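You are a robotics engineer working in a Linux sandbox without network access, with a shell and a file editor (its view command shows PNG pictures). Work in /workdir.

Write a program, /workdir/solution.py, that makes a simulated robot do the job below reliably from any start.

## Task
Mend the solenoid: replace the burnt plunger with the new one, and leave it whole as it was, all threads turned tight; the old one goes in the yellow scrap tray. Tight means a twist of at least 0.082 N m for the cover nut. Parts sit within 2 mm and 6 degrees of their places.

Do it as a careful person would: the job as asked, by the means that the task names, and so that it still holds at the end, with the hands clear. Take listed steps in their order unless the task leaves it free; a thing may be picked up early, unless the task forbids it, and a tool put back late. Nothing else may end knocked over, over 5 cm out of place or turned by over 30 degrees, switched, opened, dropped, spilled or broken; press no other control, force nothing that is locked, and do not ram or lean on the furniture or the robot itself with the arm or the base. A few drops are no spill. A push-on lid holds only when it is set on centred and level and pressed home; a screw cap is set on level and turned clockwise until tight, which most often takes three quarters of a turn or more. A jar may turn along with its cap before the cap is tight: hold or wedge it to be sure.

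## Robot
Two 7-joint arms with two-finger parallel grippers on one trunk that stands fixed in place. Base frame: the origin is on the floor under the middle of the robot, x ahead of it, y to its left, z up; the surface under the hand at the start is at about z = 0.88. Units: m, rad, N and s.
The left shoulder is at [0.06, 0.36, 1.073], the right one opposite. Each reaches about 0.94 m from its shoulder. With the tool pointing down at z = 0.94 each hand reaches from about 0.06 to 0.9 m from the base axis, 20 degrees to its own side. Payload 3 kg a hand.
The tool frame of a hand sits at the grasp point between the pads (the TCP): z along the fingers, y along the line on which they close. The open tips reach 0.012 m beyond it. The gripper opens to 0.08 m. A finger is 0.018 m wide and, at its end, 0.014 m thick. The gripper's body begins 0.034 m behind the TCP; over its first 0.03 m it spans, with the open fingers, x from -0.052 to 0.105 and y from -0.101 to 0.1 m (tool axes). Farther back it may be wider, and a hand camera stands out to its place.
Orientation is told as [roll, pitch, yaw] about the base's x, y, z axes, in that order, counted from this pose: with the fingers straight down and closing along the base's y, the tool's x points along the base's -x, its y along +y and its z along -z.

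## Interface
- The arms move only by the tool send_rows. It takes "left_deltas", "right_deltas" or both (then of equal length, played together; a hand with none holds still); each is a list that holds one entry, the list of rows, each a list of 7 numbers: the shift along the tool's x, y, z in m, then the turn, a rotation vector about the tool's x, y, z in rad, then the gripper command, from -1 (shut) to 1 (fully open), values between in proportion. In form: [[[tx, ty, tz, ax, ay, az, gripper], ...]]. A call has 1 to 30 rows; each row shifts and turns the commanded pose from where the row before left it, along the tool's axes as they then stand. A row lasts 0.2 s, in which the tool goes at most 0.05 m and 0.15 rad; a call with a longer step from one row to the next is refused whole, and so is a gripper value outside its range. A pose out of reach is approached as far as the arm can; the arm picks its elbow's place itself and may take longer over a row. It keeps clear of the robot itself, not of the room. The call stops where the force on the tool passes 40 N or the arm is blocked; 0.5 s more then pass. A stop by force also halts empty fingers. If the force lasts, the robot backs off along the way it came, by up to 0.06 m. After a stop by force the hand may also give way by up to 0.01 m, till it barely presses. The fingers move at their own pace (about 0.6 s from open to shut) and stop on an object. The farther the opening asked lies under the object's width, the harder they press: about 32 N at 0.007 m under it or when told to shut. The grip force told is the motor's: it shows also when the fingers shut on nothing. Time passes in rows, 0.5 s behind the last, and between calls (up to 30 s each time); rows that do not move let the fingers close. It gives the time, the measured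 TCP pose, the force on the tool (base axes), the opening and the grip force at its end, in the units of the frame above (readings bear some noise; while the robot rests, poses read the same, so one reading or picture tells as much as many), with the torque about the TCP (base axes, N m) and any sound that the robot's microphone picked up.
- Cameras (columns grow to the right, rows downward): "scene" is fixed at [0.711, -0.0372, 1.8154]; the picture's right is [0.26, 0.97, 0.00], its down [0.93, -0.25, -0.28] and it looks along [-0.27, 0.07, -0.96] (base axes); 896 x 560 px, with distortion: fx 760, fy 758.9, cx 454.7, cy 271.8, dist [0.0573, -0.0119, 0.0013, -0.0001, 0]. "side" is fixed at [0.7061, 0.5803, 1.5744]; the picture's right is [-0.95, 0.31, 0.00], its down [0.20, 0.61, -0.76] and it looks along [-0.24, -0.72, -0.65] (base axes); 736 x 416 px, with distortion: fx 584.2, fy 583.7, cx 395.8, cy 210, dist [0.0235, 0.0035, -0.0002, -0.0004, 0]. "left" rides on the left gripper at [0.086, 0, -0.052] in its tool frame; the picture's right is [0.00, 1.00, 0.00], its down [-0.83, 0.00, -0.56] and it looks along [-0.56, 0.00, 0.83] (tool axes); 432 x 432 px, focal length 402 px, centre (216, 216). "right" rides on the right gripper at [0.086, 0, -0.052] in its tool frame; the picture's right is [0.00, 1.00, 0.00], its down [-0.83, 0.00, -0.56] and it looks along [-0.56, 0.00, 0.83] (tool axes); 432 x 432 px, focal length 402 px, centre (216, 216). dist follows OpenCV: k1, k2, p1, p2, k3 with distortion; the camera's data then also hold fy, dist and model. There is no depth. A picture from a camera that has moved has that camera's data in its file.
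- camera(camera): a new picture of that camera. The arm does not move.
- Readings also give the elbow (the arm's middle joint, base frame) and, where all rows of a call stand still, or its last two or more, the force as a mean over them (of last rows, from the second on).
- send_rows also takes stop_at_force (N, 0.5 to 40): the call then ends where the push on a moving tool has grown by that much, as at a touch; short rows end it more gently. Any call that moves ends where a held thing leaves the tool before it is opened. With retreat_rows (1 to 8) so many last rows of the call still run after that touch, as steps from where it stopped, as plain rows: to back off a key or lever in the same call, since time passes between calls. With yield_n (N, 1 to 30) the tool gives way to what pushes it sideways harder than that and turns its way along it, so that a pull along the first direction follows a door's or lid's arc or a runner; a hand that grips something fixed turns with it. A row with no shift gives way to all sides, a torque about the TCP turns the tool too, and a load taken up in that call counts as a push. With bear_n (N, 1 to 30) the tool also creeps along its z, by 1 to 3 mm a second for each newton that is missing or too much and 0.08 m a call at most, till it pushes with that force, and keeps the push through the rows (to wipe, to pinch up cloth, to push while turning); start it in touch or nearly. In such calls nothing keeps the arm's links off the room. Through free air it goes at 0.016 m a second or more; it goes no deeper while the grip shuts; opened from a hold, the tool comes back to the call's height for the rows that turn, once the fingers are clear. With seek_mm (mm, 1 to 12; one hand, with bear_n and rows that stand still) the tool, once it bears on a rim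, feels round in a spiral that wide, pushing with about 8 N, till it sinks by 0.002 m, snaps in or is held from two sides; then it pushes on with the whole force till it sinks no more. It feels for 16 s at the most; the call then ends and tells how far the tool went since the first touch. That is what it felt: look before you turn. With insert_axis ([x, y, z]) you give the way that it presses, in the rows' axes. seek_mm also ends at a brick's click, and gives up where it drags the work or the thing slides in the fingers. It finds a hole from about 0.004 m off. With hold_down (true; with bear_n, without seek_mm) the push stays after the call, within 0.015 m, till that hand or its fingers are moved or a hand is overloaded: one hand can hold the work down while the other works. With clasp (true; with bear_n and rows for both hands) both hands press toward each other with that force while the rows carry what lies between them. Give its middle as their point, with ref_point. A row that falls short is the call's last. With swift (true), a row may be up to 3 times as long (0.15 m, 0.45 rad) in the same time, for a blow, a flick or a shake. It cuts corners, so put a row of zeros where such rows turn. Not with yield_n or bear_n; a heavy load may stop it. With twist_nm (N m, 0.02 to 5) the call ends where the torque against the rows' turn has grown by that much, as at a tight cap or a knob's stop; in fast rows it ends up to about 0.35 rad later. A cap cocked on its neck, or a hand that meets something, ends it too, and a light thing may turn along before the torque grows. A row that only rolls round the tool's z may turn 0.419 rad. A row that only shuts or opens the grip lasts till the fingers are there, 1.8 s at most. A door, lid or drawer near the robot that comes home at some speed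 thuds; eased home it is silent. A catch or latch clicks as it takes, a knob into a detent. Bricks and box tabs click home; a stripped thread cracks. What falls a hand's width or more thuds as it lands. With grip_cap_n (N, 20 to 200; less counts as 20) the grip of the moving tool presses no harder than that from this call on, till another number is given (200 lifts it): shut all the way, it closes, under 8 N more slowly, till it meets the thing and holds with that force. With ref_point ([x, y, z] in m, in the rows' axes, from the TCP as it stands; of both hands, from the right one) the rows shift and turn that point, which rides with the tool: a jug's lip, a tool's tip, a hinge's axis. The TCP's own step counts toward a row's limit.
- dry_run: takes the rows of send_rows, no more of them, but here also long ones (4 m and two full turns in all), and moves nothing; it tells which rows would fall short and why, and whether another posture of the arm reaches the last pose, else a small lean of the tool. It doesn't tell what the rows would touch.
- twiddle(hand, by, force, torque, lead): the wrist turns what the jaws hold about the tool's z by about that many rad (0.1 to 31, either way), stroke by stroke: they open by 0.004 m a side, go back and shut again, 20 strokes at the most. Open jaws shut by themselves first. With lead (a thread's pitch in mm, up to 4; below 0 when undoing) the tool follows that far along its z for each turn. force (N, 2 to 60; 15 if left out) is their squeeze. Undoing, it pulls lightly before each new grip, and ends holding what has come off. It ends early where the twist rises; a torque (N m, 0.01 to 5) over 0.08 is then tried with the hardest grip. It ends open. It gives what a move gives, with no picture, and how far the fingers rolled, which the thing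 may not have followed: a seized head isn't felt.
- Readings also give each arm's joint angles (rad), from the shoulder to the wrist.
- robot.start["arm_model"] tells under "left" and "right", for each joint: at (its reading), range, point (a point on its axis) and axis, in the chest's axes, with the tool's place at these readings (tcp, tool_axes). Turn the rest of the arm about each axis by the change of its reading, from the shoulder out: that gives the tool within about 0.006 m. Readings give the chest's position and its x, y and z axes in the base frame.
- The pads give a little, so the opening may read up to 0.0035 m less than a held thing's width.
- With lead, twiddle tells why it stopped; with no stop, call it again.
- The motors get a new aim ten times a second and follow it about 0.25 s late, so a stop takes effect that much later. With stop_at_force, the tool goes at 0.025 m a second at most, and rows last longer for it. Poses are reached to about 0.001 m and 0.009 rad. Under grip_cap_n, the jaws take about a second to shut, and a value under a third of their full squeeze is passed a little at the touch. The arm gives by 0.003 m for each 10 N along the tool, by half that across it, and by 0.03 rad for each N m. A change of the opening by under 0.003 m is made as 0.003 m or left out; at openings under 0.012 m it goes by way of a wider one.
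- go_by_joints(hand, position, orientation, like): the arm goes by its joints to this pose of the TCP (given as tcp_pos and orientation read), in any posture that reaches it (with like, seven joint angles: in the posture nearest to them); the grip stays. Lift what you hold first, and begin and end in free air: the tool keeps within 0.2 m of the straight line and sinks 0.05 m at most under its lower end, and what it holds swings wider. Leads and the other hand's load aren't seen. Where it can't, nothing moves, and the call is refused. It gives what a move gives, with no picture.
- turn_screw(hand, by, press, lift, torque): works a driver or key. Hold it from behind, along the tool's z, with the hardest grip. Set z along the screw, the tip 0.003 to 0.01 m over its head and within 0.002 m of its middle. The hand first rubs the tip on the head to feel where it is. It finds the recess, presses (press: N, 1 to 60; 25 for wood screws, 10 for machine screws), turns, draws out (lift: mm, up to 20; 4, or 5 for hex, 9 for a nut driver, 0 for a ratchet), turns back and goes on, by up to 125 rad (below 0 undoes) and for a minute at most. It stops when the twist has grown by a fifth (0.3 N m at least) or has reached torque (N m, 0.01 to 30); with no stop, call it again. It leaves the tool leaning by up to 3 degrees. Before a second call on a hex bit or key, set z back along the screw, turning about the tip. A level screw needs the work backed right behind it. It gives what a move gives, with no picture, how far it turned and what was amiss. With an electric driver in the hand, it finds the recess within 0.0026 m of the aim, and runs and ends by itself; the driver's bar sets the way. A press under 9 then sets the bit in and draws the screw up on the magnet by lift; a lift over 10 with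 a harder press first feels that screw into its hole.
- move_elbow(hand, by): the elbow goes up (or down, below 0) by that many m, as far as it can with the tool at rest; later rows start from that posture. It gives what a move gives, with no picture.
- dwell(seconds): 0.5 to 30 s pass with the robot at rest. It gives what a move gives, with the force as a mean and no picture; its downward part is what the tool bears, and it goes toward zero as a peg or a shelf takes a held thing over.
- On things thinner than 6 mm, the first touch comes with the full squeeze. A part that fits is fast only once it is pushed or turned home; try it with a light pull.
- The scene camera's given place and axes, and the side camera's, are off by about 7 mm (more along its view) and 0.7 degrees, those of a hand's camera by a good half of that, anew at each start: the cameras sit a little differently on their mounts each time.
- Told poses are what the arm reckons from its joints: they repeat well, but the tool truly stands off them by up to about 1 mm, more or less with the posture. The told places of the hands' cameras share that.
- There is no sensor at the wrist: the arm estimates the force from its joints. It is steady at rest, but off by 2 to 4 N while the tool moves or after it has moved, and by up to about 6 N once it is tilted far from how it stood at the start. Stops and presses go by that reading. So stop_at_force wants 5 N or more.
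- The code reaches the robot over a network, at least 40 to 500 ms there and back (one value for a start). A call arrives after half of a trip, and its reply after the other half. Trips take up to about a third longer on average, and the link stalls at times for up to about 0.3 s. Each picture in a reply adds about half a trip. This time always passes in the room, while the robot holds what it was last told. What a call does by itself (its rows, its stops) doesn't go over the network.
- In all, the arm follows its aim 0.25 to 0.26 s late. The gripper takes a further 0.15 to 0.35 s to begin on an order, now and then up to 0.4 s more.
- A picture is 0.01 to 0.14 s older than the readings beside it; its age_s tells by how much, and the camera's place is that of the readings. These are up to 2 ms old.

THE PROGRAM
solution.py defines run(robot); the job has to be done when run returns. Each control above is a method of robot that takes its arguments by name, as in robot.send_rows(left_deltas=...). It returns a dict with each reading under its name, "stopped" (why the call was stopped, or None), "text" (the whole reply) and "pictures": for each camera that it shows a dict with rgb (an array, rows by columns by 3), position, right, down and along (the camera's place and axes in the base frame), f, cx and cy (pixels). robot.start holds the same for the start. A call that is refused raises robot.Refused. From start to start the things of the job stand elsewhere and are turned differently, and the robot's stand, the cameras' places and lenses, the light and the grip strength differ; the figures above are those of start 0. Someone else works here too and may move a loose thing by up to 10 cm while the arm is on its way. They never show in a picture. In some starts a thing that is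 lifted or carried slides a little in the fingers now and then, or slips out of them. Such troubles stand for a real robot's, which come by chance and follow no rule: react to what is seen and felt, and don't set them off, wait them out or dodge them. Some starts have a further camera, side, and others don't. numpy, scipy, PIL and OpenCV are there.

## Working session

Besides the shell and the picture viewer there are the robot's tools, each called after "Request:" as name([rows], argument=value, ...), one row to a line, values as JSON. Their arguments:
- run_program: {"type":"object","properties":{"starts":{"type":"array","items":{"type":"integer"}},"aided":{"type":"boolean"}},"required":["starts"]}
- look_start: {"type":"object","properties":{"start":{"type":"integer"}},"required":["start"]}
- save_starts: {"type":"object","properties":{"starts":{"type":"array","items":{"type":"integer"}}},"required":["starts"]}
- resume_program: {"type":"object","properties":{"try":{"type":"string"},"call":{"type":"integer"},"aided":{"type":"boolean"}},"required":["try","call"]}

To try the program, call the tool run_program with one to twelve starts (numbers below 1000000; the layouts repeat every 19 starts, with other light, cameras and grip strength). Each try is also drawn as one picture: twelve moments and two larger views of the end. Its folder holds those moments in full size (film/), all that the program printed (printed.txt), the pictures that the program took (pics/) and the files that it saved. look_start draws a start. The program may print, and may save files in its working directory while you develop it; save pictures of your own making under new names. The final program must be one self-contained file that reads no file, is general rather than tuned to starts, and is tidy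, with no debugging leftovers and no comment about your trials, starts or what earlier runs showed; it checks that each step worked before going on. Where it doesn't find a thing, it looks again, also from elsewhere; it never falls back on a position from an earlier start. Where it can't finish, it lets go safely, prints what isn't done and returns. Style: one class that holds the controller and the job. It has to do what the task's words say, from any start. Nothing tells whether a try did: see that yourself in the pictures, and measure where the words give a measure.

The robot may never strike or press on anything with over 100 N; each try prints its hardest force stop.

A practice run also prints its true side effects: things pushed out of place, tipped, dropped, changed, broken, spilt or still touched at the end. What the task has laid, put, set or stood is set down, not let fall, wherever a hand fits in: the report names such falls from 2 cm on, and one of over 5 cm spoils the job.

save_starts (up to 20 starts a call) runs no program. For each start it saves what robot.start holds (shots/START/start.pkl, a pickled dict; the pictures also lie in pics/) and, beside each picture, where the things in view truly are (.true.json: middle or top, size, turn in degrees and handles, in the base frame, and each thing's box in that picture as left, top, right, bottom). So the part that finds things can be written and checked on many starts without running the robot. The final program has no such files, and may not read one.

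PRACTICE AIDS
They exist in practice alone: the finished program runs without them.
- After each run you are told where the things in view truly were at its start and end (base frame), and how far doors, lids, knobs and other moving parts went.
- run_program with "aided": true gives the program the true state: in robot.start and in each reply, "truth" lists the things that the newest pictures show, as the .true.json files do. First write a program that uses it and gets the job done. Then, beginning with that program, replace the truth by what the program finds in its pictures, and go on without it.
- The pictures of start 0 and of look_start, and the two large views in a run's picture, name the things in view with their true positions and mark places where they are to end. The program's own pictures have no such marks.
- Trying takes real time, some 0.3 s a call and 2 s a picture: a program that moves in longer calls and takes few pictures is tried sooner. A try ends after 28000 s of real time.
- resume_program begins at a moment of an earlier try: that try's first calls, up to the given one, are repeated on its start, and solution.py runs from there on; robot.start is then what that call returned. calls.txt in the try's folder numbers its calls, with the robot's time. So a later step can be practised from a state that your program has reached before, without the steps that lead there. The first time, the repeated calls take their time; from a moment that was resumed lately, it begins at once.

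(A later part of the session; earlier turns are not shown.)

```bash
cd /workdir; cat src/e_job.py | head -520
```

```text
# ---------------------------------------------------------------- the robot

SHOULDER = np.array([0.06, 0.36, 0.0])      # the left one, from the chest
WRIST_REACH = 0.695
ROLL_MIDDLE, ROLL_SPAN = -0.8, 2.55         # the hand's yaws, counted from the way the arm points
PARKING = {'left': (0.40, 0.45, 1.25), 'right': (0.45, -0.40, 1.40)}
GRIPPER = np.array([[x, y, z] for x in np.arange(-0.06, 0.111, 0.01) for y in np.arange(-0.11, 0.111, 0.01)
                    for z in (-0.034, -0.08, -0.15) if (x < 0.055 or abs(y) < 0.045) and (z > -0.1 or np.hypot(x, y) < 0.07)])
FINGER = np.array([[x, y, z] for x in (-0.009, 0.009) for y, z in ((0.002, 0.01), (0.014, 0.01), (0.018, -0.008), (0.028, -0.02))])
WRIST = at_height(np.r_[circle(0.07), circle(0.035)], -0.06)
CRUISE, LOOKOUT = 0.16, 0.18    # heights of the TCP over the table: between places, and to look about
ABOVE_SEAL = 0.0915     # lowest height at which the fingers open without catching the seal
RIGHTING = 0.7          # the hand's lean as it takes a lying part that is to be stood up
LEANS = (-0.45, -0.3, -0.15, 0.0, 0.2, 0.45, RIGHTING, 0.85)
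TOUCH = 6.0             # N
SHUT = 0.0
STROKE = TURN / 6       # the dome leaves the fingers room for a sixth of a turn
THREAD_STROKES, PITCH = 36, 1 * MM
SNUG, TIGHT = 0.12, 0.19    # N m; well over the 0.082 that the nuts need
TRIES, ATTEMPTS = 8, 16
PROBES = [(0, 0), (1, 0), (-1, 0), (0.5, 0.9), (-0.5, -0.9), (0.5, -0.9), (-0.5, 0.9), (0, 0), (2, 0), (-2, 0),
          (1.5, 0.9), (-1.5, -0.9), (1.5, -0.9), (-1.5, 0.9), (0, 1.8), (0, -1.8)]


class Setback(Exception):
    """An attempt went wrong in a way that another may put right."""


class Failure(Exception):
    """A step can't be done."""


def rows_through(pose, goals, opening):
    rows = []
    for goal in goals:
        step = relative(pose, goal)
        shift, turn = np.round(step.t, 4), np.round(rotation_vector(step.R), 4)
        pose = compose(pose, frame(shift, rotation(turn)))
        rows.append(row(opening, shift, turn))
    return rows


def row(opening, shift=(0, 0, 0), turn=(0, 0, 0)):
    return [float(value) for value in (*shift, *turn, np.clip(opening / 0.04 - 1, -1, 1))]


def pinch(kind, lean):
    """The point of the pads that takes a fallen part: near their lowest corner, or where they clear a flange's lugs."""
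    return np.array([-4.8 if kind.upturned else -7 * lean, 0, 6.5]) * MM


def leaning_grasp(kind, pose, yaw, lean):
    return outward(pose, kind.handle * UP) - tool_axes(yaw, lean) @ pinch(kind, lean)


def grasp_outcome(kind, pose, yaw, lean):
    """What comes of taking the part with the hand in this attitude.

    slant: its tilt in the fingers          skew: how far the fingers have to swing it round
    stands: whether it can be stood up      lean: the hand's lean for that, or else for laying it down as it was
    """
    tool, leans = frame(leaning_grasp(kind, pose, yaw, lean), tool_axes(yaw, lean)), np.linspace(-0.7, LEANS[-1], 32)
    ups = np.array([np.sin(leans), 0 * leans, -np.cos(leans)])
    leans = leans[(GRIPPER @ ups).min(0) > (inward(tool, hull(kind, pose)) @ ups).min(0)]
    axis = pose.R[:, 2] @ tool.R
    slant = wrap(np.arctan2(axis[0], -axis[2]), np.pi if kind is NUT else TURN)
    righted = np.clip(slant, leans[0], leans[-1])
    stands = abs(slant - righted) < kind.leeway and abs(axis[1]) < 0.4
    lean = righted if stands else lean
    return Record(slant=slant, skew=abs(axis[1]), stands=stands, lean=lean if abs(lean) > 0.05 else 0.0)


def thing(kind, fitted=False, stud=None):
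    """What is known of one thing.

    pose: where it is, if it is loose and has been seen     fitted: whether it is in its place on the solenoid
    spot: the patch of table that is kept for it            yaw: that of the hand when it last handled it
    lost_at: where it was lost, until it is found           barred: attitudes in which the hand didn't get to it
    raised: how many strokes a nut is above its seat        usual: its kind when it isn't upside down
    """
    return Record(kind=kind, usual=kind, stud=stud, fitted=fitted, pose=None, spot=None, yaw=None, lost_at=None,
                  barred=[], raised=0)


class SolenoidRepair:
    """Does the whole job with the left hand and its camera; the right hand keeps out of the way."""

    def __init__(self, robot):
        self.robot, self.readings = robot, robot.start
        self.shoulder = robot.start['chest position'] + SHOULDER
        self.mount = relative(self.tool(), camera_pose(robot.start['pictures']['left']))
        self.opening = self.readings['left_finger_gap']
        self.table = 0.88
        self.map = self.held = self.side = None
        self.solenoid, self.tray, self.new = thing(CLOSED), thing(TRAY), thing(NEW)
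        self.cover, self.shield, self.burnt = thing(COVER, True), thing(SHIELD, True), thing(BURNT, True)
        self.nuts = [thing(NUT, True, stud) for stud in range(len(STUDS))]
        self.parts = [self.cover, self.shield, self.new, self.burnt, *self.nuts]
        self.blocked, self.surveyed = [], []

    # ------------------------------------------------------------ moving

    def tool(self, hand='left'):
        axes = Rotation.from_euler('xyz', self.readings[hand + '_orientation']).as_matrix() @ tool_axes(0.0)
        return frame(self.readings[hand + '_tcp_pos'], axes)

    def azimuth(self, point):
        return bearing(point - self.shoulder)

    def attitude(self):
        """The hand's yaw, counted as far round as the wrist has rolled, and its lean."""
        tool = self.tool()
        rough = self.azimuth(tool.t) + self.readings['left_joint angles'][6]
        yaw = rough + wrap(bearing(tool.R[:, 1]) - np.pi / 2 - rough)
        return yaw, rotation_vector(tool_axes(yaw).T @ tool.R)[1]

    def wrist(self, position, yaw, lean):
        along = tool_axes(yaw, lean)[:, 2]
        arm = position - 0.21 * along - self.shoulder
        across = arm - (arm @ along) * along
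        return self.shoulder + arm - 0.088 * across / np.linalg.norm(across)

    def stretch(self, position, yaw, lean):
        return np.linalg.norm(self.wrist(position, yaw, lean) - self.shoulder) / WRIST_REACH

    def reaches(self, position, yaw, lean=0.0, roll=0.0):
        """Whether the arm gets to this pose with so much roll to spare either way."""
        return self.stretch(position, yaw, lean) < 1 and abs(yaw - self.azimuth(position) - ROLL_MIDDLE) + roll < ROLL_SPAN

    def send(self, rows, **options):
        """Plays the rows; tells whether they ran to their end. Only a stop that was asked for is no setback."""
        for first in range(0, len(rows), 30):
            self.readings = self.robot.send_rows(left_deltas=[rows[first:first + 30]], **options)
            stopped = self.readings['stopped']
            if self.held and (self.readings['left_finger_gap'] < self.held.kind.width - 3 * MM or 'left the tool' in (stopped or '')):
                self.note_slip()
            if stopped and not (options and 'as much as was asked' in stopped):
                raise Setback(stopped)
            if stopped:
                return False
        return True

    def note_slip(self):
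        """A part that slips out over its place on the solenoid has most likely fallen back there."""
        item, self.held = self.held.item, None
        item.lost_at = at_height(self.tool().t, self.table)
        item.fitted = apart(item.lost_at, self.on_solenoid(0.0, item.stud)) < 0.01
        raise Setback(f'the {item.kind.name} slipped out of the fingers')

    def move(self, position, yaw, lean=0.0, step=0.04, **options):
        """Goes straight there. The way is reckoned from the measured pose, so each move mends the last one's error."""
        start = self.tool()
        here, there = np.r_[start.t, self.attitude()], np.r_[position, yaw, lean]
        count = int(max(np.linalg.norm((there - here)[:3]) / step, np.linalg.norm((there - here)[3:]) / 0.13)) + 1
        goals = [frame(stage[:3], tool_axes(*stage[3:])) for stage in np.linspace(here, there, count + 1)[1:]]
        return self.send(rows_through(start, goals, self.opening), **options)

    def rise(self, height, step=0.02, **options):
        start = self.tool()
        heights = np.linspace(0, height, int(abs(height) / step) + 2)[1:]
        return self.send(rows_through(start, [frame(start.t + z * UP, start.R) for z in heights], self.opening), **options)

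    def grip(self, opening):
        self.opening = opening
        self.send([row(opening)])

    def cruising_height(self):
        return self.table + max(CRUISE, 0.115 + np.linalg.norm(self.held.pose.t) if self.held else 0.0)

    def travel(self, position, yaw, lean=0.0, opening=None):
        """Goes over everything on the table to the position, or to cruising height above it."""
        height, step = self.cruising_height(), 0.025 if self.held else 0.04
        if self.tool().t[2] < height - 0.01:
            self.rise(height - self.tool().t[2])
        self.opening = self.opening if opening is None else opening
        goal = at_height(position, max(height, position[2]))
        stages = np.linspace(np.r_[self.tool().t, self.attitude()], np.r_[goal, yaw, lean], 9)[1:-1]
        if any(self.stretch(stage[:3], *stage[3:]) > 1.01 for stage in stages):
            nearer = at_height(self.shoulder[:2] + 0.55 * heading(self.azimuth(goal)), goal[2])
            self.move(nearer, *self.attitude(), step)
            self.move(nearer, yaw, lean, step)
        self.move(goal, yaw, lean, step)
        off = relative(self.tool(), frame(goal, tool_axes(yaw, lean)))
        self.trace('SHORT', off.t * 1e3, rotation_vector(off.R)) if np.linalg.norm(off.t) > 0.005 or np.linalg.norm(rotation_vector(off.R)) > 0.03 else None  # dev
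        return np.linalg.norm(off.t) < 0.01 and np.linalg.norm(rotation_vector(off.R)) < 0.1

    def park(self):
        self.travel(np.array(PARKING['left']), 0.0)

    def park_right_hand(self):
        start = self.tool('right')
        goals = [frame(point, start.R) for point in np.linspace(start.t, PARKING['right'], 16)[1:]]
        self.readings = self.robot.send_rows(right_deltas=[rows_through(start, goals, self.readings['right_finger_gap'])])

    # ------------------------------------------------------------ choosing places and attitudes

    def obstacles(self, ignored):
        """The known things as upright cylinders with a margin: their middles, radii and heights."""
        found = [(self.solenoid.pose.t, radius, height) for radius, height in ((0.058, 0.058), (0.038, 0.083), (0.028, 0.099))]
        found += [(self.on_solenoid(0.0, stud), 0.013, 0.099) for stud in range(len(STUDS))]
        for item in self.parts:
            if item.pose and item is not ignored:
                middle, body = middle_of(item.kind, item.pose), hull(item.kind, item.pose)
                found.append((middle, apart(body, middle).max() + 0.008, body[:, 2].max() - self.table + 0.005))
        return found

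    def crowding(self, position, yaw, lean=0.0, item=None):
        """How many points of the hand may dip into something at this pose, with the fingers round the item if one is given.

        The map only bounds heights from above, so the known things count for more.
        """
        finger = FINGER + [0, (item.kind.width + 0.014 if item else self.opening) / 2, 0]
        points = outward(frame(position, tool_axes(yaw, lean)), np.r_[GRIPPER, finger, finger * [1, -1, 1]])
        points = np.r_[points, self.wrist(position, yaw, lean) + WRIST] - self.table * UP
        mapped = points[:, 2] < map_value(self.map.heights, self.map.corner, points[None])[0]
        known = [(points[:, 2] < height) & (apart(points, middle) < radius) for middle, radius, height in self.obstacles(item)]
        return mapped.sum() + 10 * (np.any(known, 0) | (points[:, 2] < 0)).sum()

    def attitudes(self, position, yaws, leans, swing=0.0):
        """Those of the yaws and leans that are within reach there and on the way down."""
        options = [(yaw + turns * TURN, lean) for yaw in wrap(np.array(yaws)) for turns in (-1, 0, 1) for lean in leans]
        return [(yaw, lean) for yaw, lean in options if self.reaches(position, yaw, lean, swing)
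                and self.reaches(at_height(position, self.table + CRUISE), yaw, lean)]

    def choose_attitude(self, position, yaws, liked, leans=(0.0,), swing=0.0, item=None):
        """The attitude that has most room, and else is nearest to upright and to the liked yaw."""
        def cost(option):
            yaw, lean = option
            crowding = max(self.crowding(position, yaw + side * swing, lean, item) for side in (-1, 1))
            return 0.3 * crowding + 30 * abs(lean) + abs(wrap(yaw - liked))

        options = self.attitudes(position, yaws, leans, swing)
        if not options:
            raise Failure('it is out of reach')
        return min(options, key=cost)

    def spot_is_free(self, item, spot, squeeze=0.85, risk=0):
        """Whether the item has room there, and the hand in each pose in which it will set it down and take it up."""
        others = [(self.solenoid.pose, 0.06), (self.tray.pose, 0.075)] + [(blocked, 0.04) for blocked in self.blocked]
        others += [(other.pose or other.spot, other.kind.room) for other in self.parts if other is not item]
        if any(apart(spot.t, pose.t) < squeeze * (item.kind.room + room) for pose, room in others if pose):
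            return False
        hands = [(spot.t + item.kind.grip * UP, spot.yaw, 0.0)]
        if self.held:
            grasp = self.resting_grasp(spot.t, spot.yaw, self.held.lean)
            hands.append((grasp, spot.yaw, self.held.lean))
            if item.kind.upturned:
                hands.append((at_height(grasp[:2] + 0.03 * heading(spot.yaw), grasp[2]), *hands[-1][1:]))
            elif not self.held.stands:
                way = spot.yaw + np.pi * (self.held.slant > 0 and item.kind is not NUT)
                hands.append((grasp, self.azimuth(grasp) + ROLL_MIDDLE + wrap(way - self.azimuth(grasp) - ROLL_MIDDLE), RIGHTING))
        return all(self.reaches(grasp, yaw, lean) and self.reaches(at_height(grasp, self.table + LOOKOUT), yaw, lean)
                   and self.crowding(grasp, yaw, lean, item) <= risk for grasp, yaw, lean in hands)

    def choose_spot(self, item):
        """Keeps a patch of bare table near the solenoid for the item, with a yaw at which the gripper fits there."""
        if item.spot and self.spot_is_free(item, item.spot):
            return
        cells, room = self.map.cells[::6, ::6].reshape(-1, 3), self.map.room[::6, ::6].ravel()
        cost = apart(cells, self.solenoid.pose.t) - 3 * np.minimum(room, 0.075)
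        for squeeze, risk in ((1.0, 0), (0.85, 0), (0.7, 3), (0.7, 30), (0.5, 150)):
            usable = np.flatnonzero((room > squeeze * (item.kind.room + 0.015)) & (apart(cells, self.shoulder) > 0.36))
            for cell in cells[usable[np.argsort(cost[usable])]]:
                for turn in (0.0, -0.5, 0.5, -1.0, 1.0, -1.5, 1.5, -2.2, -2.9):
                    item.spot = Record(t=cell, yaw=self.azimuth(cell) + turn)
                    if self.spot_is_free(item, item.spot, squeeze, risk):
                        return
        item.spot = None
        raise Failure(f'there is no room on the table for the {item.kind.name}')

    # ------------------------------------------------------------ looking

    def look(self):
        tool = self.tool()
        picture = self.robot.camera(camera='left')['pictures']['left']
        return make_view(picture, compose(tool, self.mount), tool, self.readings['left_finger_gap'])

    def look_at(self, point, distance, turn=0.0, lean=0.0, opening=None):
        """Looks at the point from this far, as nearly from the side asked for as the arm's reach allows."""
        for share in np.linspace(0, 1, 11):
            yaw = self.azimuth(point) + turn * (1 - share)
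            tilt = lean - 0.6 * share
            axes = tool_axes(yaw, tilt)
            position = point - axes @ (self.mount.t + distance * self.mount.R[:, 2])
            if self.reaches(position, yaw, tilt):
                break
        position[2] = max(position[2], self.table + 0.112)
        self.travel(at_height(position, max(position[2], self.table + LOOKOUT)), yaw, tilt, opening)
        if position[2] < self.table + LOOKOUT - 0.005 and not (self.map and self.crowding(position, yaw, tilt)):
            self.move(position, yaw, tilt)
        return self.look()

    def look_from_above(self):
        self.park()
        picture = self.robot.camera(camera='scene')['pictures']['scene']
        return make_view(picture, camera_pose(picture))

    def hidden(self):
        return [hull(self.held.kind, self.carried())] if self.held else []

    def see(self, item, view):
        """Updates the item's pose if the view shows it standing about where it was; tells whether it does."""
        if item.kind is NUT:
            top, quality = nut_near(view, item.pose.t + NUT.centre * UP, 0.008)
            fit = upright(top - NUT.centre * UP, nut_yaw(view, top)) if quality > 0.76 else None
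            self.trace('see nut', quality, fit and (fit.t - item.pose.t) * 1e3)  # dev
        else:
            fit = track(view, item.kind, item.pose, self.hidden())
            if not fit and item is self.solenoid and self.cover.lost_at is not None:
                fit = track(view, CLOSED if item.kind is OPEN else OPEN, item.pose)
            self.trace('see', item.kind.name, fit and fit.quality, fit and (fit.t - item.pose.t) * 1e3)  # dev
        item.pose = fit or item.pose
        return fit is not None

    def sightings(self, item, view):
        return [fit for fit in find_part(view, item.kind, self.table, self.hidden())
                if fit.quality > (GOOD_FIT if view.tool else 0.4) and apart(fit.t, self.shoulder) < 1.1]

    def look_over(self, point):
        return self.look_at(point, 0.38, 0.0, 0.3, None if self.held else 0.08)

    def lookouts(self, near):
        """Views ever farther afield: round a place, from the scene camera, then over all the table within reach."""
        for turn in (0.0, -1.5, 1.3) if near is not None else ():
            yield self.look_at(near, 0.3, turn, 0.3)
        yield self.look_from_above()
        for radius in (0.5, 0.72):
            for angle in np.arange(-1.0, 0.6, 0.17 / radius):
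                yield self.look_over(at_height(self.shoulder[:2] + radius * heading(angle), self.table))

    def changes(self, item, near):
        """The places where the bare table differs from the survey and no known thing is, the nearest first."""
        known = [hull(other.kind, other.pose) for other in self.parts if other.pose and other is not item]
        known.append(outward(self.solenoid.pose, np.r_[at_height(circle(0.06), 0.0), at_height(circle(0.045), 0.095)]))
        for point, before in sorted(self.surveyed, key=lambda entry: apart(entry[0], near)):
            places = changed_places(before, self.look_over(point), self.map.cells, self.map.room > 0.004, known)
            self.trace('changes', str(np.array(places)[..., :2]).replace('\n', ''))  # dev
            yield from sorted(places, key=lambda place: apart(place, near))

    def suspects(self, item, near):
        """The places where a lost part may have come to rest, the likeliest first."""
        near, centre = at_height(near, self.table), self.solenoid.pose.t
        ring = centre + at_height(0.055 * heading(np.arange(7) * TURN / 7), 0.0)
        for view in islice(self.lookouts(near), 3) if item.kind.colour else ():
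            yield from (place for place in colour_places(view, item.kind, self.table) if apart(place, near) < 0.2)
        yield from [self.on_solenoid(0.08)] if apart(near, centre) < 0.05 else [near]
        yield from self.changes(item, near)
        yield from sorted(ring, key=lambda place: apart(place, near))
        yield from outward(self.tray.pose, np.array([[-0.022, 0, 0], [0.022, 0, 0]]))
        for view in islice(self.lookouts(near), 3, None) if item.kind.colour else ():
            yield from (place for place in colour_places(view, item.kind, self.table) if apart(place, self.shoulder) < 0.9)

    def examine(self, item, place):
        """Looks at a place from three sides, past the solenoid. Gives the pose that fits best; it is sure from 1 up."""
        def is_hidden(turn):
            eye = place[:2] - 0.05 * heading(self.azimuth(place) + turn)
            return place[2] < self.table + 0.05 and apart(eye, self.solenoid.pose.t) < 0.05

        kind, turns = item.kind, sorted((1.1, -0.1, -1.3, -2.3, -3.2, 1.7), key=is_hidden)[:3]
        views = [self.look_at(place, 0.22, turn) for turn in sorted(turns)]
        if kind.tilt:
            fit = fit_by_edges(views, kind, place)
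            sureness = fit.quality / GOOD_EDGES * (kind is NUT or shows_orange(views, fit) == (kind is NEW))
        else:
            fit = fit_by_colour(views, kind, place, self.solenoid.pose, self.table)
            sureness = fit.quality / GOOD_OVERLAP
        self.trace('examine', place, middle_of(kind, fit) * 1e3, tilt_of(fit), fit.quality, sureness > 1)  # dev
        if tilt_of(fit) < (0.3 if kind.tilt else 0.07) and fit.t[2] < self.table + 0.003:
            fit = upright(at_height(middle_of(kind, fit), self.table), yaw_of(fit))
        twins = [other.pose for other in self.parts if other.pose and other is not item and other.kind is kind]
        fit.quality = sureness * all(apart(fit.t, pose.t) > 0.009 for pose in twins)
        return fit

    def find_fallen(self, item, near):
        """The first sure fit among the places where a part may be, or else the best of the nearly sure ones."""
        tried, fits = [], []
        for place in self.suspects(item, self.solenoid.pose.t if near is None else near):
            if all(np.linalg.norm(place - other) > 0.018 for other in tried):
                tried.append(place)
                fits.append(self.examine(item, place))
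                if fits[-1].quality > 1:
                    break
        return max((fit for fit in fits if fit.quality > 0.8), key=lambda fit: fit.quality, default=None)

    def search(self, item):
        """Finds an item that isn't where it was last seen."""
        self.trace('SEARCH', item.kind.name)  # dev
        before, name = item.pose, item.kind.name
        if item.kind.portable:
            item.pose, item.lost_at = None, middle_of(item.kind, before) if before else item.lost_at
            fit = self.find_fallen(item, item.lost_at)
            item.kind = ON_ITS_BACK.get(name, item.usual) if fit and tilt_of(fit) > 1.9 else item.usual
        else:
            fit = next((fit for view in self.lookouts(before and before.t) for fit in self.sightings(item, view)), None)
        if not fit:
            raise Failure(f'the {name} is nowhere to be seen')
        item.pose, item.lost_at = counted_on(fit, before, item.kind) if item is self.solenoid and before else fit, None

    def approach(self, item, plan, opening=None):
        """Goes above the item until it is seen at rest. plan gives the hand's position, yaw and lean from its pose."""
        for _ in range(2 * TRIES):
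            before = item.pose
            self.travel(*plan(before), opening)
            if not self.see(item, self.look()):
                self.search(item)
                if item.kind.portable and not self.is_handy(item):
                    raise Setback(f'the {item.kind.name} has been moved')
            elif apart(item.pose.t, before.t) < 0.008:
                return plan(item.pose)
        raise Failure(f'the {item.kind.name} is not seen twice in one place')

    # ------------------------------------------------------------ getting ready

    def prepare(self):
        self.park_right_hand()
        view = self.look_from_above()
        for item in (self.solenoid, self.tray, self.new):
            item.pose = next(iter(self.sightings(item, view)), None)
        for item in (self.solenoid, self.tray):
            if not item.pose:
                self.search(item)
        self.attempt(self.calibrate)
        self.survey()
        self.set_aside(self.new)
        for item in (self.cover, self.shield, *self.nuts):
            self.choose_spot(item)

    def calibrate(self):
        """Finds how the camera truly sits on the hand, and the table's height, from views round the solenoid."""
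        views = []
        for distance, turn, lean, opening in ((0.26, 0.0, 0.0, 0.052), (0.2, 0.0, -0.3, 0.019), (0.15, 1.4, 0.0, 0.052),
                                              (0.15, 0.0, 0.0, 0.019), (0.15, -1.5, 0.0, 0.052), (0.15, -3.0, 0.0, 0.019)):
            self.grip(opening)
            views.append(self.look_at(self.solenoid.pose.t + 0.08 * UP, distance, turn, lean))
            if len(views) == 2:
                self.mount = mount_by_fingers(views, self.mount)
                views[1].camera = compose(views[1].tool, self.mount)
            if len(views) <= 2:
                seen = self.sightings(self.solenoid, views[-1])
                self.solenoid.pose = seen[0] if seen else self.solenoid.pose
        for _ in range(2):
            for view in views:
                view.camera = compose(view.tool, self.mount)
            fits = [line_up(view, CLOSED, self.solenoid.pose) for view in views]
            self.trace('calib', [fit and round(fit.quality, 2) for fit in fits])  # dev
            if not all(fit and fit.quality > GOOD_FIT and apart(fit.t, fits[0].t) < 0.006 for fit in fits):
                self.search(self.solenoid)
                raise Setback('the views of the solenoid disagree')
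            self.mount, self.solenoid.pose = mount_by_solenoid(views, fits, self.mount)
        self.table = self.solenoid.pose.t[2]
        self.trace('table', self.table, 'mount', self.mount.t * 1e3)  # dev

    def survey(self):
        """Maps the table on a zigzag from the tray to well past the solenoid."""
        self.grip(0.08)
        known = [(item, radius, height) for item, radius, height
                 in ((self.solenoid, 0.065, 0.0), (self.tray, 0.07, 0.03), (self.new, 0.035, 0.0)) if item.pose]
        angles = [self.azimuth(item.pose.t) for item, _, _ in known]
        radius = np.clip(apart(self.solenoid.pose.t, self.shoulder) + 0.03, 0.55, 0.66)
        sweep = np.arange(min(angles) - 0.1, max(angles[0] + 0.65, max(angles) + 0.1, 0.4), 0.07 / radius)
        points = [at_height(self.shoulder[:2] + (radius + 0.035 * (-1) ** number) * heading(angle), self.table)
                  for number, angle in enumerate(sweep)]
        self.surveyed = [(point, self.look_over(point)) for point in points]
        self.map = map_table([view for _, view in self.surveyed], self.table, np.mean(points, 0))
        for item, radius, height in known:
            item.pose.t[2] = self.table
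            self.map.heights[apart(self.map.cells, item.pose.t) < radius] = height
        # Tall things may bulge out over the table that shows at their feet.
        self.map.heights = np.maximum(self.map.heights, cv2.dilate(self.map.heights * (self.map.heights > 0.15), np.ones((11, 11))))

    # ------------------------------------------------------------ handling parts

    def attempt(self, action, *arguments):
        """Tries an action until it works. Each one takes up from whatever state the parts are in."""
        for number in range(ATTEMPTS):
            try:
                if number:
                    self.draw_clear()
                return action(*arguments)
            except Setback as setback:
                print(f'Trying again: {setback}.')
                self.trace('SETBACK', setback)  # dev
        raise Failure('it went wrong at every try')

    def draw_clear(self):
        """Gets the hand up and empty: it lets go of what is fast, and lays down what it carries."""
        if not self.held and self.readings['left_grip_force'] > 5:
            self.grip(self.readings['left_finger_gap'] + 0.005)
        self.rise(max(self.cruising_height() - self.tool().t[2], 0.0), 0.01)
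        if self.held:
            self.lay_down()

    def carried(self):
        return compose(self.tool(), self.held.pose)

    def hand_position(self, foot, yaw, lean):
        """Where the TCP has to be for the held part's foot to be at this place."""
        return foot - tool_axes(yaw, lean) @ self.held.pose.t

    def resting_grasp(self, place, yaw, lean):
        """Where the TCP has to be for the held part to rest with its middle over this place."""
        pose = compose(frame(np.zeros(3), tool_axes(yaw, lean)), self.held.pose)
        return place - at_height(middle_of(self.held.kind, pose), hull(self.held.kind, pose)[:, 2].min())

    def note_miss(self, item):
        """A part that the fingers twice don't find in its place on the solenoid has to be searched for."""
        item.fitted, item.lost_at = item.fitted and item.lost_at is None, self.tool().t
        raise Setback(f'the fingers missed the {item.kind.name}')

    def close_on(self, item):
        self.grip(SHUT)
        if abs(self.readings['left_finger_gap'] - item.kind.width) > 2.5 * MM:
            self.note_miss(item)

    def take_hold(self, item, pose):
        """Shuts the fingers on the item, which has this pose; they draw it to their middle."""
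        self.close_on(item)
        self.held = grasp_outcome(item.kind, pose, *self.attitude())
        self.held.item, self.held.kind, self.held.pose = item, item.kind, relative(self.tool(), pose)
```

```bash
cd /workdir; sed -n 520,950p src/e_job.py
```

```text
        self.held.item, self.held.kind, self.held.pose = item, item.kind, relative(self.tool(), pose)
        self.held.pose.t[1] = 0.0
        item.pose, item.fitted, item.lost_at, item.barred = None, False, None, []

    def lower(self, position, yaw, lean=0.0, step=0.005):
        """Goes down there until the hand feels something; gives how far above the place it ended."""
        for _ in range(3):
            before = self.tool().t[2]
            if self.move(position, yaw, lean, step, stop_at_force=TOUCH) or self.tool().t[2] < position[2] + 0.008:
                break
            if before - self.tool().t[2] < 2 * MM:
                break
        return self.tool().t[2] - position[2]

    def descend_on(self, item, position, yaw, lean, step=0.005):
        if self.lower(position, yaw, lean, step) > 0.003:
            item.barred.append((yaw, lean))
            raise Setback(f'the hand met something on its way to the {item.kind.name}')

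    def upright_yaws(self, item):
        start = yaw_of(item.pose) + np.pi if item.kind.period else item.yaw or 0.0
        return start + np.arange(0, TURN, item.kind.period or TURN / 24)

    def is_standing(self, item):
        return tilt_of(item.pose) < 0.01 and item.pose.t[2] < self.table + 0.01

    def is_handy(self, item):
        """Whether the item stands on the table where the upright hand has room to take it."""
        grasp = item.pose.t + item.kind.grip * UP
        return self.is_standing(item) and not item.barred and any(
            self.crowding(grasp, yaw, 0.0, item) < 30 for yaw, _ in self.attitudes(grasp, self.upright_yaws(item), [0.0]))

    def pick_up(self, item):
        """Takes a handy item from the table, and measures how it sits in the fingers."""
        kind = item.kind

        def plan(pose):
            grasp = at_height(pose.t, self.table + kind.grip)
            liked = self.azimuth(grasp) if item.yaw is None else item.yaw
            return grasp, *self.choose_attitude(grasp, self.upright_yaws(item), liked, item=item)

        grasp, yaw, lean = self.approach(item, plan, kind.width + 0.012)
        self.descend_on(item, grasp + 0.045 * UP, yaw, lean)
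        if not self.see(item, self.look()) or apart(item.pose.t, grasp) > 0.004:
            raise Setback(f'the {kind.name} is no longer under the hand')
        yaw += wrap(yaw_of(item.pose) + np.pi - yaw, kind.period) if kind.period else 0.0
        grasp = at_height(item.pose.t, grasp[2])
        self.move(grasp + 0.022 * UP, yaw, lean, 0.01)
        self.descend_on(item, grasp, yaw, lean)
        self.take_hold(item, item.pose)
        self.held.mark = self.held_part(self.look())
        self.trace('held', kind.name, 'by far view', self.held.pose.t * 1e3, 'close', self.held.mark.t * 1e3, self.held.mark.quality, self.readings['left_finger_gap'])  # dev
        if kind is not NUT and self.held.mark.quality > GOOD_FIT:
            self.held.pose = self.held.mark
        self.rise(0.025, 0.008)

    def pick_up_anyhow(self, item):
        """Takes a part that is toppled, tilted, hemmed in or far off, with the hand leaning as it must."""
        def cost(option):
            outcome, crowding = grasp_outcome(kind, pose, *option), self.crowding(leaning_grasp(kind, pose, *option), *option, item)
            barred = sum(abs(wrap(option[0] - yaw)) < 0.5 and abs(option[1] - lean) < 0.2 for yaw, lean in item.barred)
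            left_over = 2 * abs(outcome.slant - outcome.lean) if outcome.stands else 9
            return (np.sqrt(crowding) + 12 * barred + left_over + 100 * (abs(outcome.slant) > 1.65 and not kind.upturned)
                    + (4 if kind is NUT else 40) * outcome.skew ** 2 + outcome.skew + abs(option[1]) + abs(outcome.lean)
                    + 0.2 * abs(option[0] - self.azimuth(pose.t)))

        if item.kind.colour and self.is_standing(item) and not self.see(item, self.look_at(middle_of(item.kind, item.pose), 0.2)):
            self.search(item)
        kind, pose = item.kind, item.pose
        yaws = self.upright_yaws(item) if kind.upturned and kind.period else bearing(pose.R[:, 2]) + np.arange(24) * TURN / 24
        options = self.attitudes(outward(pose, kind.handle * UP), yaws, LEANS[:4] if kind.upturned else LEANS)
        if not options or min(map(cost, options)) > 100:
            raise Failure(f'the {kind.name} lies where the hand cannot take it')
        yaw, lean = min(options, key=cost)
        grasp = leaning_grasp(kind, pose, yaw, lean)
        self.trace('ANYHOW', kind.name, yaw - self.azimuth(grasp), lean, 'crowding', self.crowding(grasp, yaw, lean, item), 'cost', cost((yaw, lean)), vars(grasp_outcome(kind, pose, yaw, lean)))  # dev
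        if not self.travel(grasp, yaw, lean, kind.width + 0.015):
            item.barred.append((yaw, lean))
            raise Setback(f'the arm does not get above the {kind.name}')
        item.pose, item.lost_at = None, middle_of(kind, pose)
        self.descend_on(item, grasp + 0.015 * UP, yaw, lean)
        self.descend_on(item, grasp, yaw, lean, 0.003)
        self.take_hold(item, pose)
        self.rise(0.025, 0.008)

    def held_part(self, view):
        """How the held part appears to sit in the fingers, if it stands as it did."""
        kind, pose = self.held.kind, self.carried()
        if kind is NUT:
            top, quality = nut_near(view, pose.t + NUT.centre * UP, 0.004)
            fit = frame(top - NUT.centre * UP, pose.R)
        else:
            fit = refine(view, kind.model, pose, standing_slack(kind, 0.001), (8, 4, 3, 2))
            quality = fit.quality
        seen = relative(view.tool, fit)
        seen.quality = quality
        return seen

    def check_hold(self, view):
        seen = self.held_part(view)
        slide, turn = (seen.t - self.held.mark.t)[::2], yaw_of(relative(self.held.mark, seen))
        self.trace('hold', slide * 1e3, np.degrees(turn), seen.quality, self.readings['left_finger_gap'])  # dev
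        if np.linalg.norm(slide) > 1.6 * MM or abs(turn) > 0.03 or seen.quality < 0.5 * self.held.mark.quality:
            raise Setback(f'the {self.held.kind.name} slid in the fingers')

    def touch_down(self, place, yaw, lean):
        """Lowers the held part until it rests at this place; tells whether it got there."""
        position = self.resting_grasp(place, yaw, lean)
        return self.lower(position + 0.016 * UP, yaw, lean) < 0.004 and self.lower(position - 0.006 * UP, yaw, lean, 0.002) < 0.018

    def let_go(self, play):
        width, self.held = self.held.kind.width, None
        self.grip(width + play)
        self.rise(0.05, 0.012)

    def draw_over(self):
        """Tips the held part, which stands on its edge, over toward the hand; it pivots between the pads."""
        kind, pose, tool = self.held.kind, self.carried(), self.tool()
        body = hull(kind, pose)
        lever, swing = outward(pose, kind.handle * UP) - body[body[:, 2].argmin()], tilt_of(pose) - 0.95
        goals = [frame(tool.t + rotation(angle * np.sign(self.held.slant) * tool.R[:, 1]) @ lever - lever - 2 * MM * UP, tool.R)
                 for angle in np.arange(0, swing, 0.08)]
        self.trace('DRAW', lever * 1e3, tilt_of(pose), swing, np.cross(pose.R[:, 2], UP) @ tool.R)  # dev
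        self.look()  # dev
        for k in range(0, len(goals), 4): self.send(rows_through(self.tool() if k == 0 else goals[k - 1], goals[k:k + 4], self.opening)); self.trace('drawn', self.readings['left_contact_force'], self.readings['left_finger_gap']); self.look()  # dev
        goals = []  # dev
        self.send(rows_through(tool, goals, self.opening))

    def lay_down(self):
        """Sets the held part down on its spot, standing if it can be, and makes sure where it is."""
        held, item = self.held, self.held.item
        self.choose_spot(item)
        place, yaw = item.spot.t, item.spot.yaw
        if not (self.travel(self.resting_grasp(place, yaw, held.lean), yaw, held.lean) and self.touch_down(place, yaw, held.lean)):
            self.blocked.append(item.spot)
            raise Setback(f'something is in the way of the {item.kind.name}')
        self.trace('set down', self.held.kind.name, (self.carried().t - item.spot.t) * 1e3, held.stands, held.lean)  # dev
        if held.stands and item.kind.upturned:
            self.draw_over()
        item.pose, item.yaw = upright(place, yaw_of(self.carried())), yaw
        self.let_go(0.012)
        if item.kind.upturned or not (held.stands and self.see(item, self.look_at(place, 0.2) if held.lean else self.look())):
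            self.search(item)

    # ------------------------------------------------------------ at the solenoid

    def on_solenoid(self, height, stud=None):
        return outward(self.solenoid.pose, at_height(np.zeros(2) if stud is None else STUDS[stud] * MM, height))

    def work_yaw(self):
        return self.side + wrap(yaw_of(self.solenoid.pose) - self.side, STROKE)

    def approach_solenoid(self, stud=None, turn=0.0, opening=None):
        """Goes above a stud with the fingers beside the dome, or above the middle with them between the studs."""
        def plan(pose):
            place, yaw = self.on_solenoid(0.095, stud), yaw_of(pose) + np.pi
            if stud is None:
                liked = self.azimuth(place) if self.solenoid.yaw is None else self.solenoid.yaw
                self.side = self.solenoid.yaw = self.choose_attitude(place, yaw + np.arange(3) * TURN / 3, liked)[0]
            else:
                yaw += stud * TURN / 3
                self.side = self.choose_attitude(place, [yaw, yaw + np.pi], yaw, swing=STROKE / 2)[0]
            return place, self.side + turn, 0.0

        self.move(at_height(self.approach(self.solenoid, plan, opening)[0], self.cruising_height()), self.side + turn)

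    def watch_solenoid(self):
        """Follows the solenoid's small shifts from close by."""
        view, before = self.look(), self.solenoid.pose
        if not self.see(self.solenoid, view) or apart(self.solenoid.pose.t, before.t) > 0.006:
            raise Setback('the solenoid is not where it was')
        return view

    def reach_into(self, height, opening, stud=None, turn=0.0):
        """Brings the open fingers down round a part of the solenoid; gives how far above that height they stopped."""
        self.approach_solenoid(stud, turn, opening)
        self.lower(self.on_solenoid(0.125, stud), self.work_yaw() + turn)
        self.watch_solenoid()
        self.move(self.on_solenoid(0.112, stud), self.work_yaw() + turn, step=0.01)
        return self.lower(self.on_solenoid(height, stud), self.work_yaw() + turn, step=0.003)

    def take_out(self, item):
        """Lifts a part off the solenoid."""
        kind = item.kind
        if kind is NUT:
            self.unscrew(item)
            pose = upright(self.on_solenoid(kind.home, item.stud), self.attitude()[0])
        else:
            short = self.reach_into(kind.take, kind.opening)
            self.trace('take out', item.kind.name, short * 1e3)  # dev
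            pose = upright(self.on_solenoid(kind.home + max(short - 0.003, 0.0)), yaw_of(self.solenoid.pose))
        self.take_hold(item, pose)
        if not self.rise(kind.mouth - kind.home + 0.004, 0.004, stop_at_force=12):
            self.held, item.fitted = None, True
            raise Setback(f'the {kind.name} is caught')
        if item is self.cover:
            self.solenoid.kind = OPEN

    def seat(self, view, stud):
        """Where the held part has to go, by the studs: the seal and the cover have some play on them."""
        closed = self.solenoid.kind is CLOSED
        model = (unmeasured(SEAL_MODEL + (cover_model(77, False) if closed else []))
                 + stud_model(80 if closed else 77, [stud] if closed else range(3)))
        slack = np.array([0.5 * MM, 0.5 * MM, 1e-5, 1e-5, 1e-5, 1e-5 if closed else 0.012])
        fit = refine(view, model, self.solenoid.pose, slack, (4, 3, 2), self.hidden())
        self.trace('studs', (fit.t - self.solenoid.pose.t) @ view.tool.R * 1e3, np.degrees(yaw_of(relative(self.solenoid.pose, fit))), len(fit.matches[0]))  # dev
        return upright(outward(fit, at_height(np.zeros(2) if stud is None else STUDS[stud] * MM, 0.0)), yaw_of(fit))

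    def insert(self, turn=0.0):
        """Slips the held part into its place with light, straight tries round the spot where it ought to enter."""
        kind, stud = self.held.kind, self.held.item.stud
        self.approach_solenoid(stud, turn)
        yaw = self.work_yaw() + turn
        goal = max(kind.home - 0.003, ABOVE_SEAL - self.held.pose.t[2])
        for number, probe in enumerate(PROBES):
            if number % 4 == 0:
                self.move(self.hand_position(self.on_solenoid(0.108, stud), yaw, 0.0), yaw, step=0.015)
                view = self.watch_solenoid()
                self.check_hold(view)
                seat = self.seat(view, stud)
                if kind is COVER:
                    yaw = self.attitude()[0] + wrap(yaw_of(seat) - yaw_of(self.carried()), kind.period)
            aim = seat.t + upright(seat.t, yaw).R @ at_height(probe, 0.0) * (0.7 * MM if kind is NUT else 1.2 * MM)
            for height in (0.007, 0.004, 0.002):
                self.lower(self.hand_position(aim + (kind.mouth + height) * UP, yaw, 0.0), yaw)
            off = (self.carried().t - seat.t) @ self.tool().R * 1e3  # dev
            self.lower(self.hand_position(aim + goal * UP, yaw, 0.0), yaw, step=0.0015)
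            self.trace('PECK', kind.name, number, off[:2], 'z', round((self.carried().t[2] - seat.t[2]) * 1e3, 1))  # dev
            if self.carried().t[2] < seat.t[2] + max(goal, kind.home) + 0.003:
                return
            self.rise(0.004)
        raise Setback(f'the {kind.name} does not go in')

    def put_in(self, item):
        """Fits the new plunger, the shield or the cover."""
        self.fetch(item)
        self.insert()
        item.fitted = True
        self.let_go(0.007)
        self.solenoid.kind = CLOSED if item is self.cover else OPEN
        if not self.is_home(item):
            raise Setback(f'the {item.kind.name} does not sit in its place')

    def set_aside(self, item):
        """Sees to it that the item is off the solenoid, in a known place."""
        if item.fitted:
            self.take_out(item)
            self.lay_down()
        elif not item.pose:
            self.search(item)
        if item.pose.t[2] > self.table + 0.04:
            self.pick_up_anyhow(item)
            self.lay_down()

    def fetch(self, item):
        """Picks the item up with the hand upright; one that cannot be taken so is first set down anew."""
        for _ in range(TRIES):
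            self.set_aside(item)
            if item.kind is not BURNT and self.is_handy(item):
                return self.pick_up(item)
            self.pick_up_anyhow(item)
            if item.kind is BURNT and self.held.stands and not self.held.lean:
                return
            self.lay_down()
        raise Failure(f'the {item.kind.name} cannot be stood up within reach')

    def is_home(self, item):
        view = self.watch_solenoid()
        home = upright(self.on_solenoid(item.kind.home), yaw_of(self.solenoid.pose))
        around = [Record(**{**vars(solid), 'z': solid.z - item.kind.home}) for solid in unmeasured(OPEN.model)]
        fit = refine(view, item.kind.model + around, home, standing_slack(item.kind), (8, 4, 3, 2))
        self.trace('home', item.kind.name, (fit.t - home.t) * 1e3, fit.quality)  # dev
        return fit.quality > 0.3 and np.linalg.norm(fit.t - home.t) < 2.5 * MM

    # ------------------------------------------------------------ the nuts

    def grip_height(self, nut):
        return NUT.home + NUT.grip + (np.clip(nut.raised, 0, THREAD_STROKES) - THREAD_STROKES) * PITCH / 6

    def reach_round(self, nut, turn):
        if self.reach_into(self.grip_height(nut), NUT.opening, nut.stud, turn) > 0.003:
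            self.note_miss(nut)

    def centre_on(self, nut, way):
        self.move(self.on_solenoid(self.grip_height(nut), nut.stud), self.work_yaw() + way * STROKE / 2, step=0.01)

    def strokes(self, nut, count, way):
        """Turns the nut clockwise (way 1) or back (-1); the loose solenoid creeps, so the hand centres itself often."""
        roll = (0, 0, way * STROKE / 3)
        stroke = [row(SHUT)] + 3 * [row(SHUT, turn=roll)] + [row(NUT.opening)] + 3 * [row(NUT.opening, turn=np.negative(roll))]
        for done in range(0, count, 7):
            self.centre_on(nut, way)
            nut.raised -= way * min(count - done, 7)
            self.send(min(count - done, 7) * stroke)
            self.watch_solenoid()

    def is_loose(self, nut, way):
        """Pulls lightly on the nut: the hand rises only if it comes along."""
        self.centre_on(nut, way)
        self.close_on(nut)
        before = self.tool().t[2]
        self.rise(2 * MM)
        self.send([row(SHUT)])
        self.trace('pull', (self.tool().t[2] - before) * 1e3, self.readings['left_finger_gap'])  # dev
        loose = self.tool().t[2] - before > 0.6 * MM
        self.send([row(SHUT, (0, 0, 2 * MM)), row(NUT.opening)])
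        return loose

    def unscrew(self, nut):
        self.reach_round(nut, -STROKE / 2 if nut.raised else 0.0)
        if not nut.raised:
            nut.raised = 1
            self.send([row(SHUT)] + 3 * [row(SHUT, turn=(0, 0, -STROKE / 6))] + [row(NUT.opening)])
        self.strokes(nut, THREAD_STROKES + 2 - nut.raised, -1)
        for _ in range(TRIES):
            if self.is_loose(nut, -1):
                return
            self.strokes(nut, 3, -1)
        raise Setback('the nut does not come off')

    def start_nut(self, nut):
        """Sets the nut on its stud and turns it until the thread holds it."""
        self.fetch(nut)
        self.insert(STROKE / 2)
        self.held, self.opening, nut.fitted, nut.raised = None, NUT.opening, True, THREAD_STROKES - 1
        self.send([row(SHUT, (0, 0, 0.5 * MM))] + 8 * [row(SHUT, turn=(0, 0, STROKE / 8))] + [row(NUT.opening)])
        self.strokes(nut, 7, 1)
        if self.is_loose(nut, 1):
            nut.raised = THREAD_STROKES + 2
            raise Setback('the nut has not taken the thread')

    def twist(self, angle, torque):
        """Turns the nut on by up to this angle; tells whether the torque was reached."""
        self.grip(SHUT)
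        self.readings = self.robot.twiddle(hand='left', by=angle, force=30, torque=torque, lead=PITCH / MM)
        self.opening = NUT.opening
        self.trace('twist', torque, round(np.degrees(self.attitude()[0] - self.work_yaw()), 1), self.readings['text'].split('chest axes')[1].split('\n')[1:])  # dev
        return 'rose to the torque' in self.readings['text']

    def is_tight(self):
        """Gives a snug nut its last twist. A weak grip rides up on its corners before that torque is reached."""
        if self.twist(0.3, TIGHT):
            return True
        self.grip(SHUT)
        gap = self.readings['left_finger_gap']
        self.trace('gap', gap)  # dev
        self.grip(NUT.opening)
        return gap > NUT.width + 0.45 * MM

    def screw_on(self, nut):
        if nut.fitted and nut.raised < THREAD_STROKES:
            self.reach_round(nut, STROKE / 2)
        else:
            self.start_nut(nut)
        self.strokes(nut, nut.raised - 2, 1)
        for _ in range(TRIES):
            self.centre_on(nut, 1)
            if self.twist(STROKE, SNUG) and self.is_tight():
                self.rise(0.03, 0.01)
                self.look()  # dev
                return
            nut.raised -= 1
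            self.watch_solenoid()
        raise Setback('the nut does not draw tight')

    # ------------------------------------------------------------ the job

    def is_over_tray(self, view):
        """Whether the tray's yellow shows on both sides of the held part's foot and before it."""
        around = 0.018 * heading(self.attitude()[0] + np.pi + np.linspace(-1.4, 1.4, 15))
        share = sample(colour_maps(view, 'yellow')[0], project(view, self.carried().t + at_height(around, 0.0))[None]).mean()
        self.trace('over tray', share)  # dev
        return share > 0.7

    def scrap_plunger(self):
        def plan(pose):
            place = pose.t + STEP_UP * UP - 0.015 * at_height(heading(self.azimuth(pose.t)), 0.0)
            liked = self.azimuth(place)
            return place, *self.choose_attitude(place + BURNT.grip * UP, liked + np.arange(-3, 4) * 0.3, liked, (0.0, -0.1, -0.2))

        (self.take_out if self.burnt.fitted else self.fetch)(self.burnt)
        for _ in range(TRIES):
            place, yaw, lean = self.approach(self.tray, plan)
            self.travel(self.resting_grasp(place, yaw, lean), yaw, lean)
            if self.touch_down(place, yaw, lean) and self.is_over_tray(self.look()):
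                break
        else:
            raise Setback('the plunger does not get down into the tray')
        self.burnt.pose = self.carried()
        self.let_go(0.012)
        self.look()  # dev

    def steps(self):
        return ([('find the parts', self.prepare)]
                + [(f'take off cover nut {nut.stud + 1}', self.set_aside, nut) for nut in self.nuts]
                + [(f'take off the {item.kind.name}', self.set_aside, item) for item in (self.cover, self.shield)]
                + [('put the burnt plunger in the scrap tray', self.scrap_plunger)]
                + [(f'fit the {item.kind.name}', self.put_in, item) for item in (self.new, self.shield, self.cover)]
                + [(f'screw on cover nut {nut.stud + 1}', self.screw_on, nut) for nut in self.nuts])

    def mend(self):
        steps = self.steps()
        try:
            while steps:
                self.trace('STEP', steps[0][0])  # dev
                self.attempt(*steps[0][1:])
                steps.pop(0)
            print('The solenoid is mended.')
        except (Failure, self.robot.Refused) as reason:
            print(f'Giving up: {reason}. Not done: ' + '; '.join(step[0] for step in steps) + '.')
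            self.trace('FAIL', reason)  # dev
        try:
            self.attempt(self.leave)
        except (Failure, self.robot.Refused) as reason:
            print(f'The hand stays where it is: {reason}.')

    def leave(self):
        """Ends with the hand empty and clear. A part for which no spot is found is set down on what is beneath it."""
        try:
            self.draw_clear()
        except Failure:
            if self.held:
                self.lower(at_height(self.tool().t, self.table + 0.01), *self.attitude())
                self.let_go(0.012)
        self.park()


def run(robot):
    SolenoidRepair(robot).mend()
```

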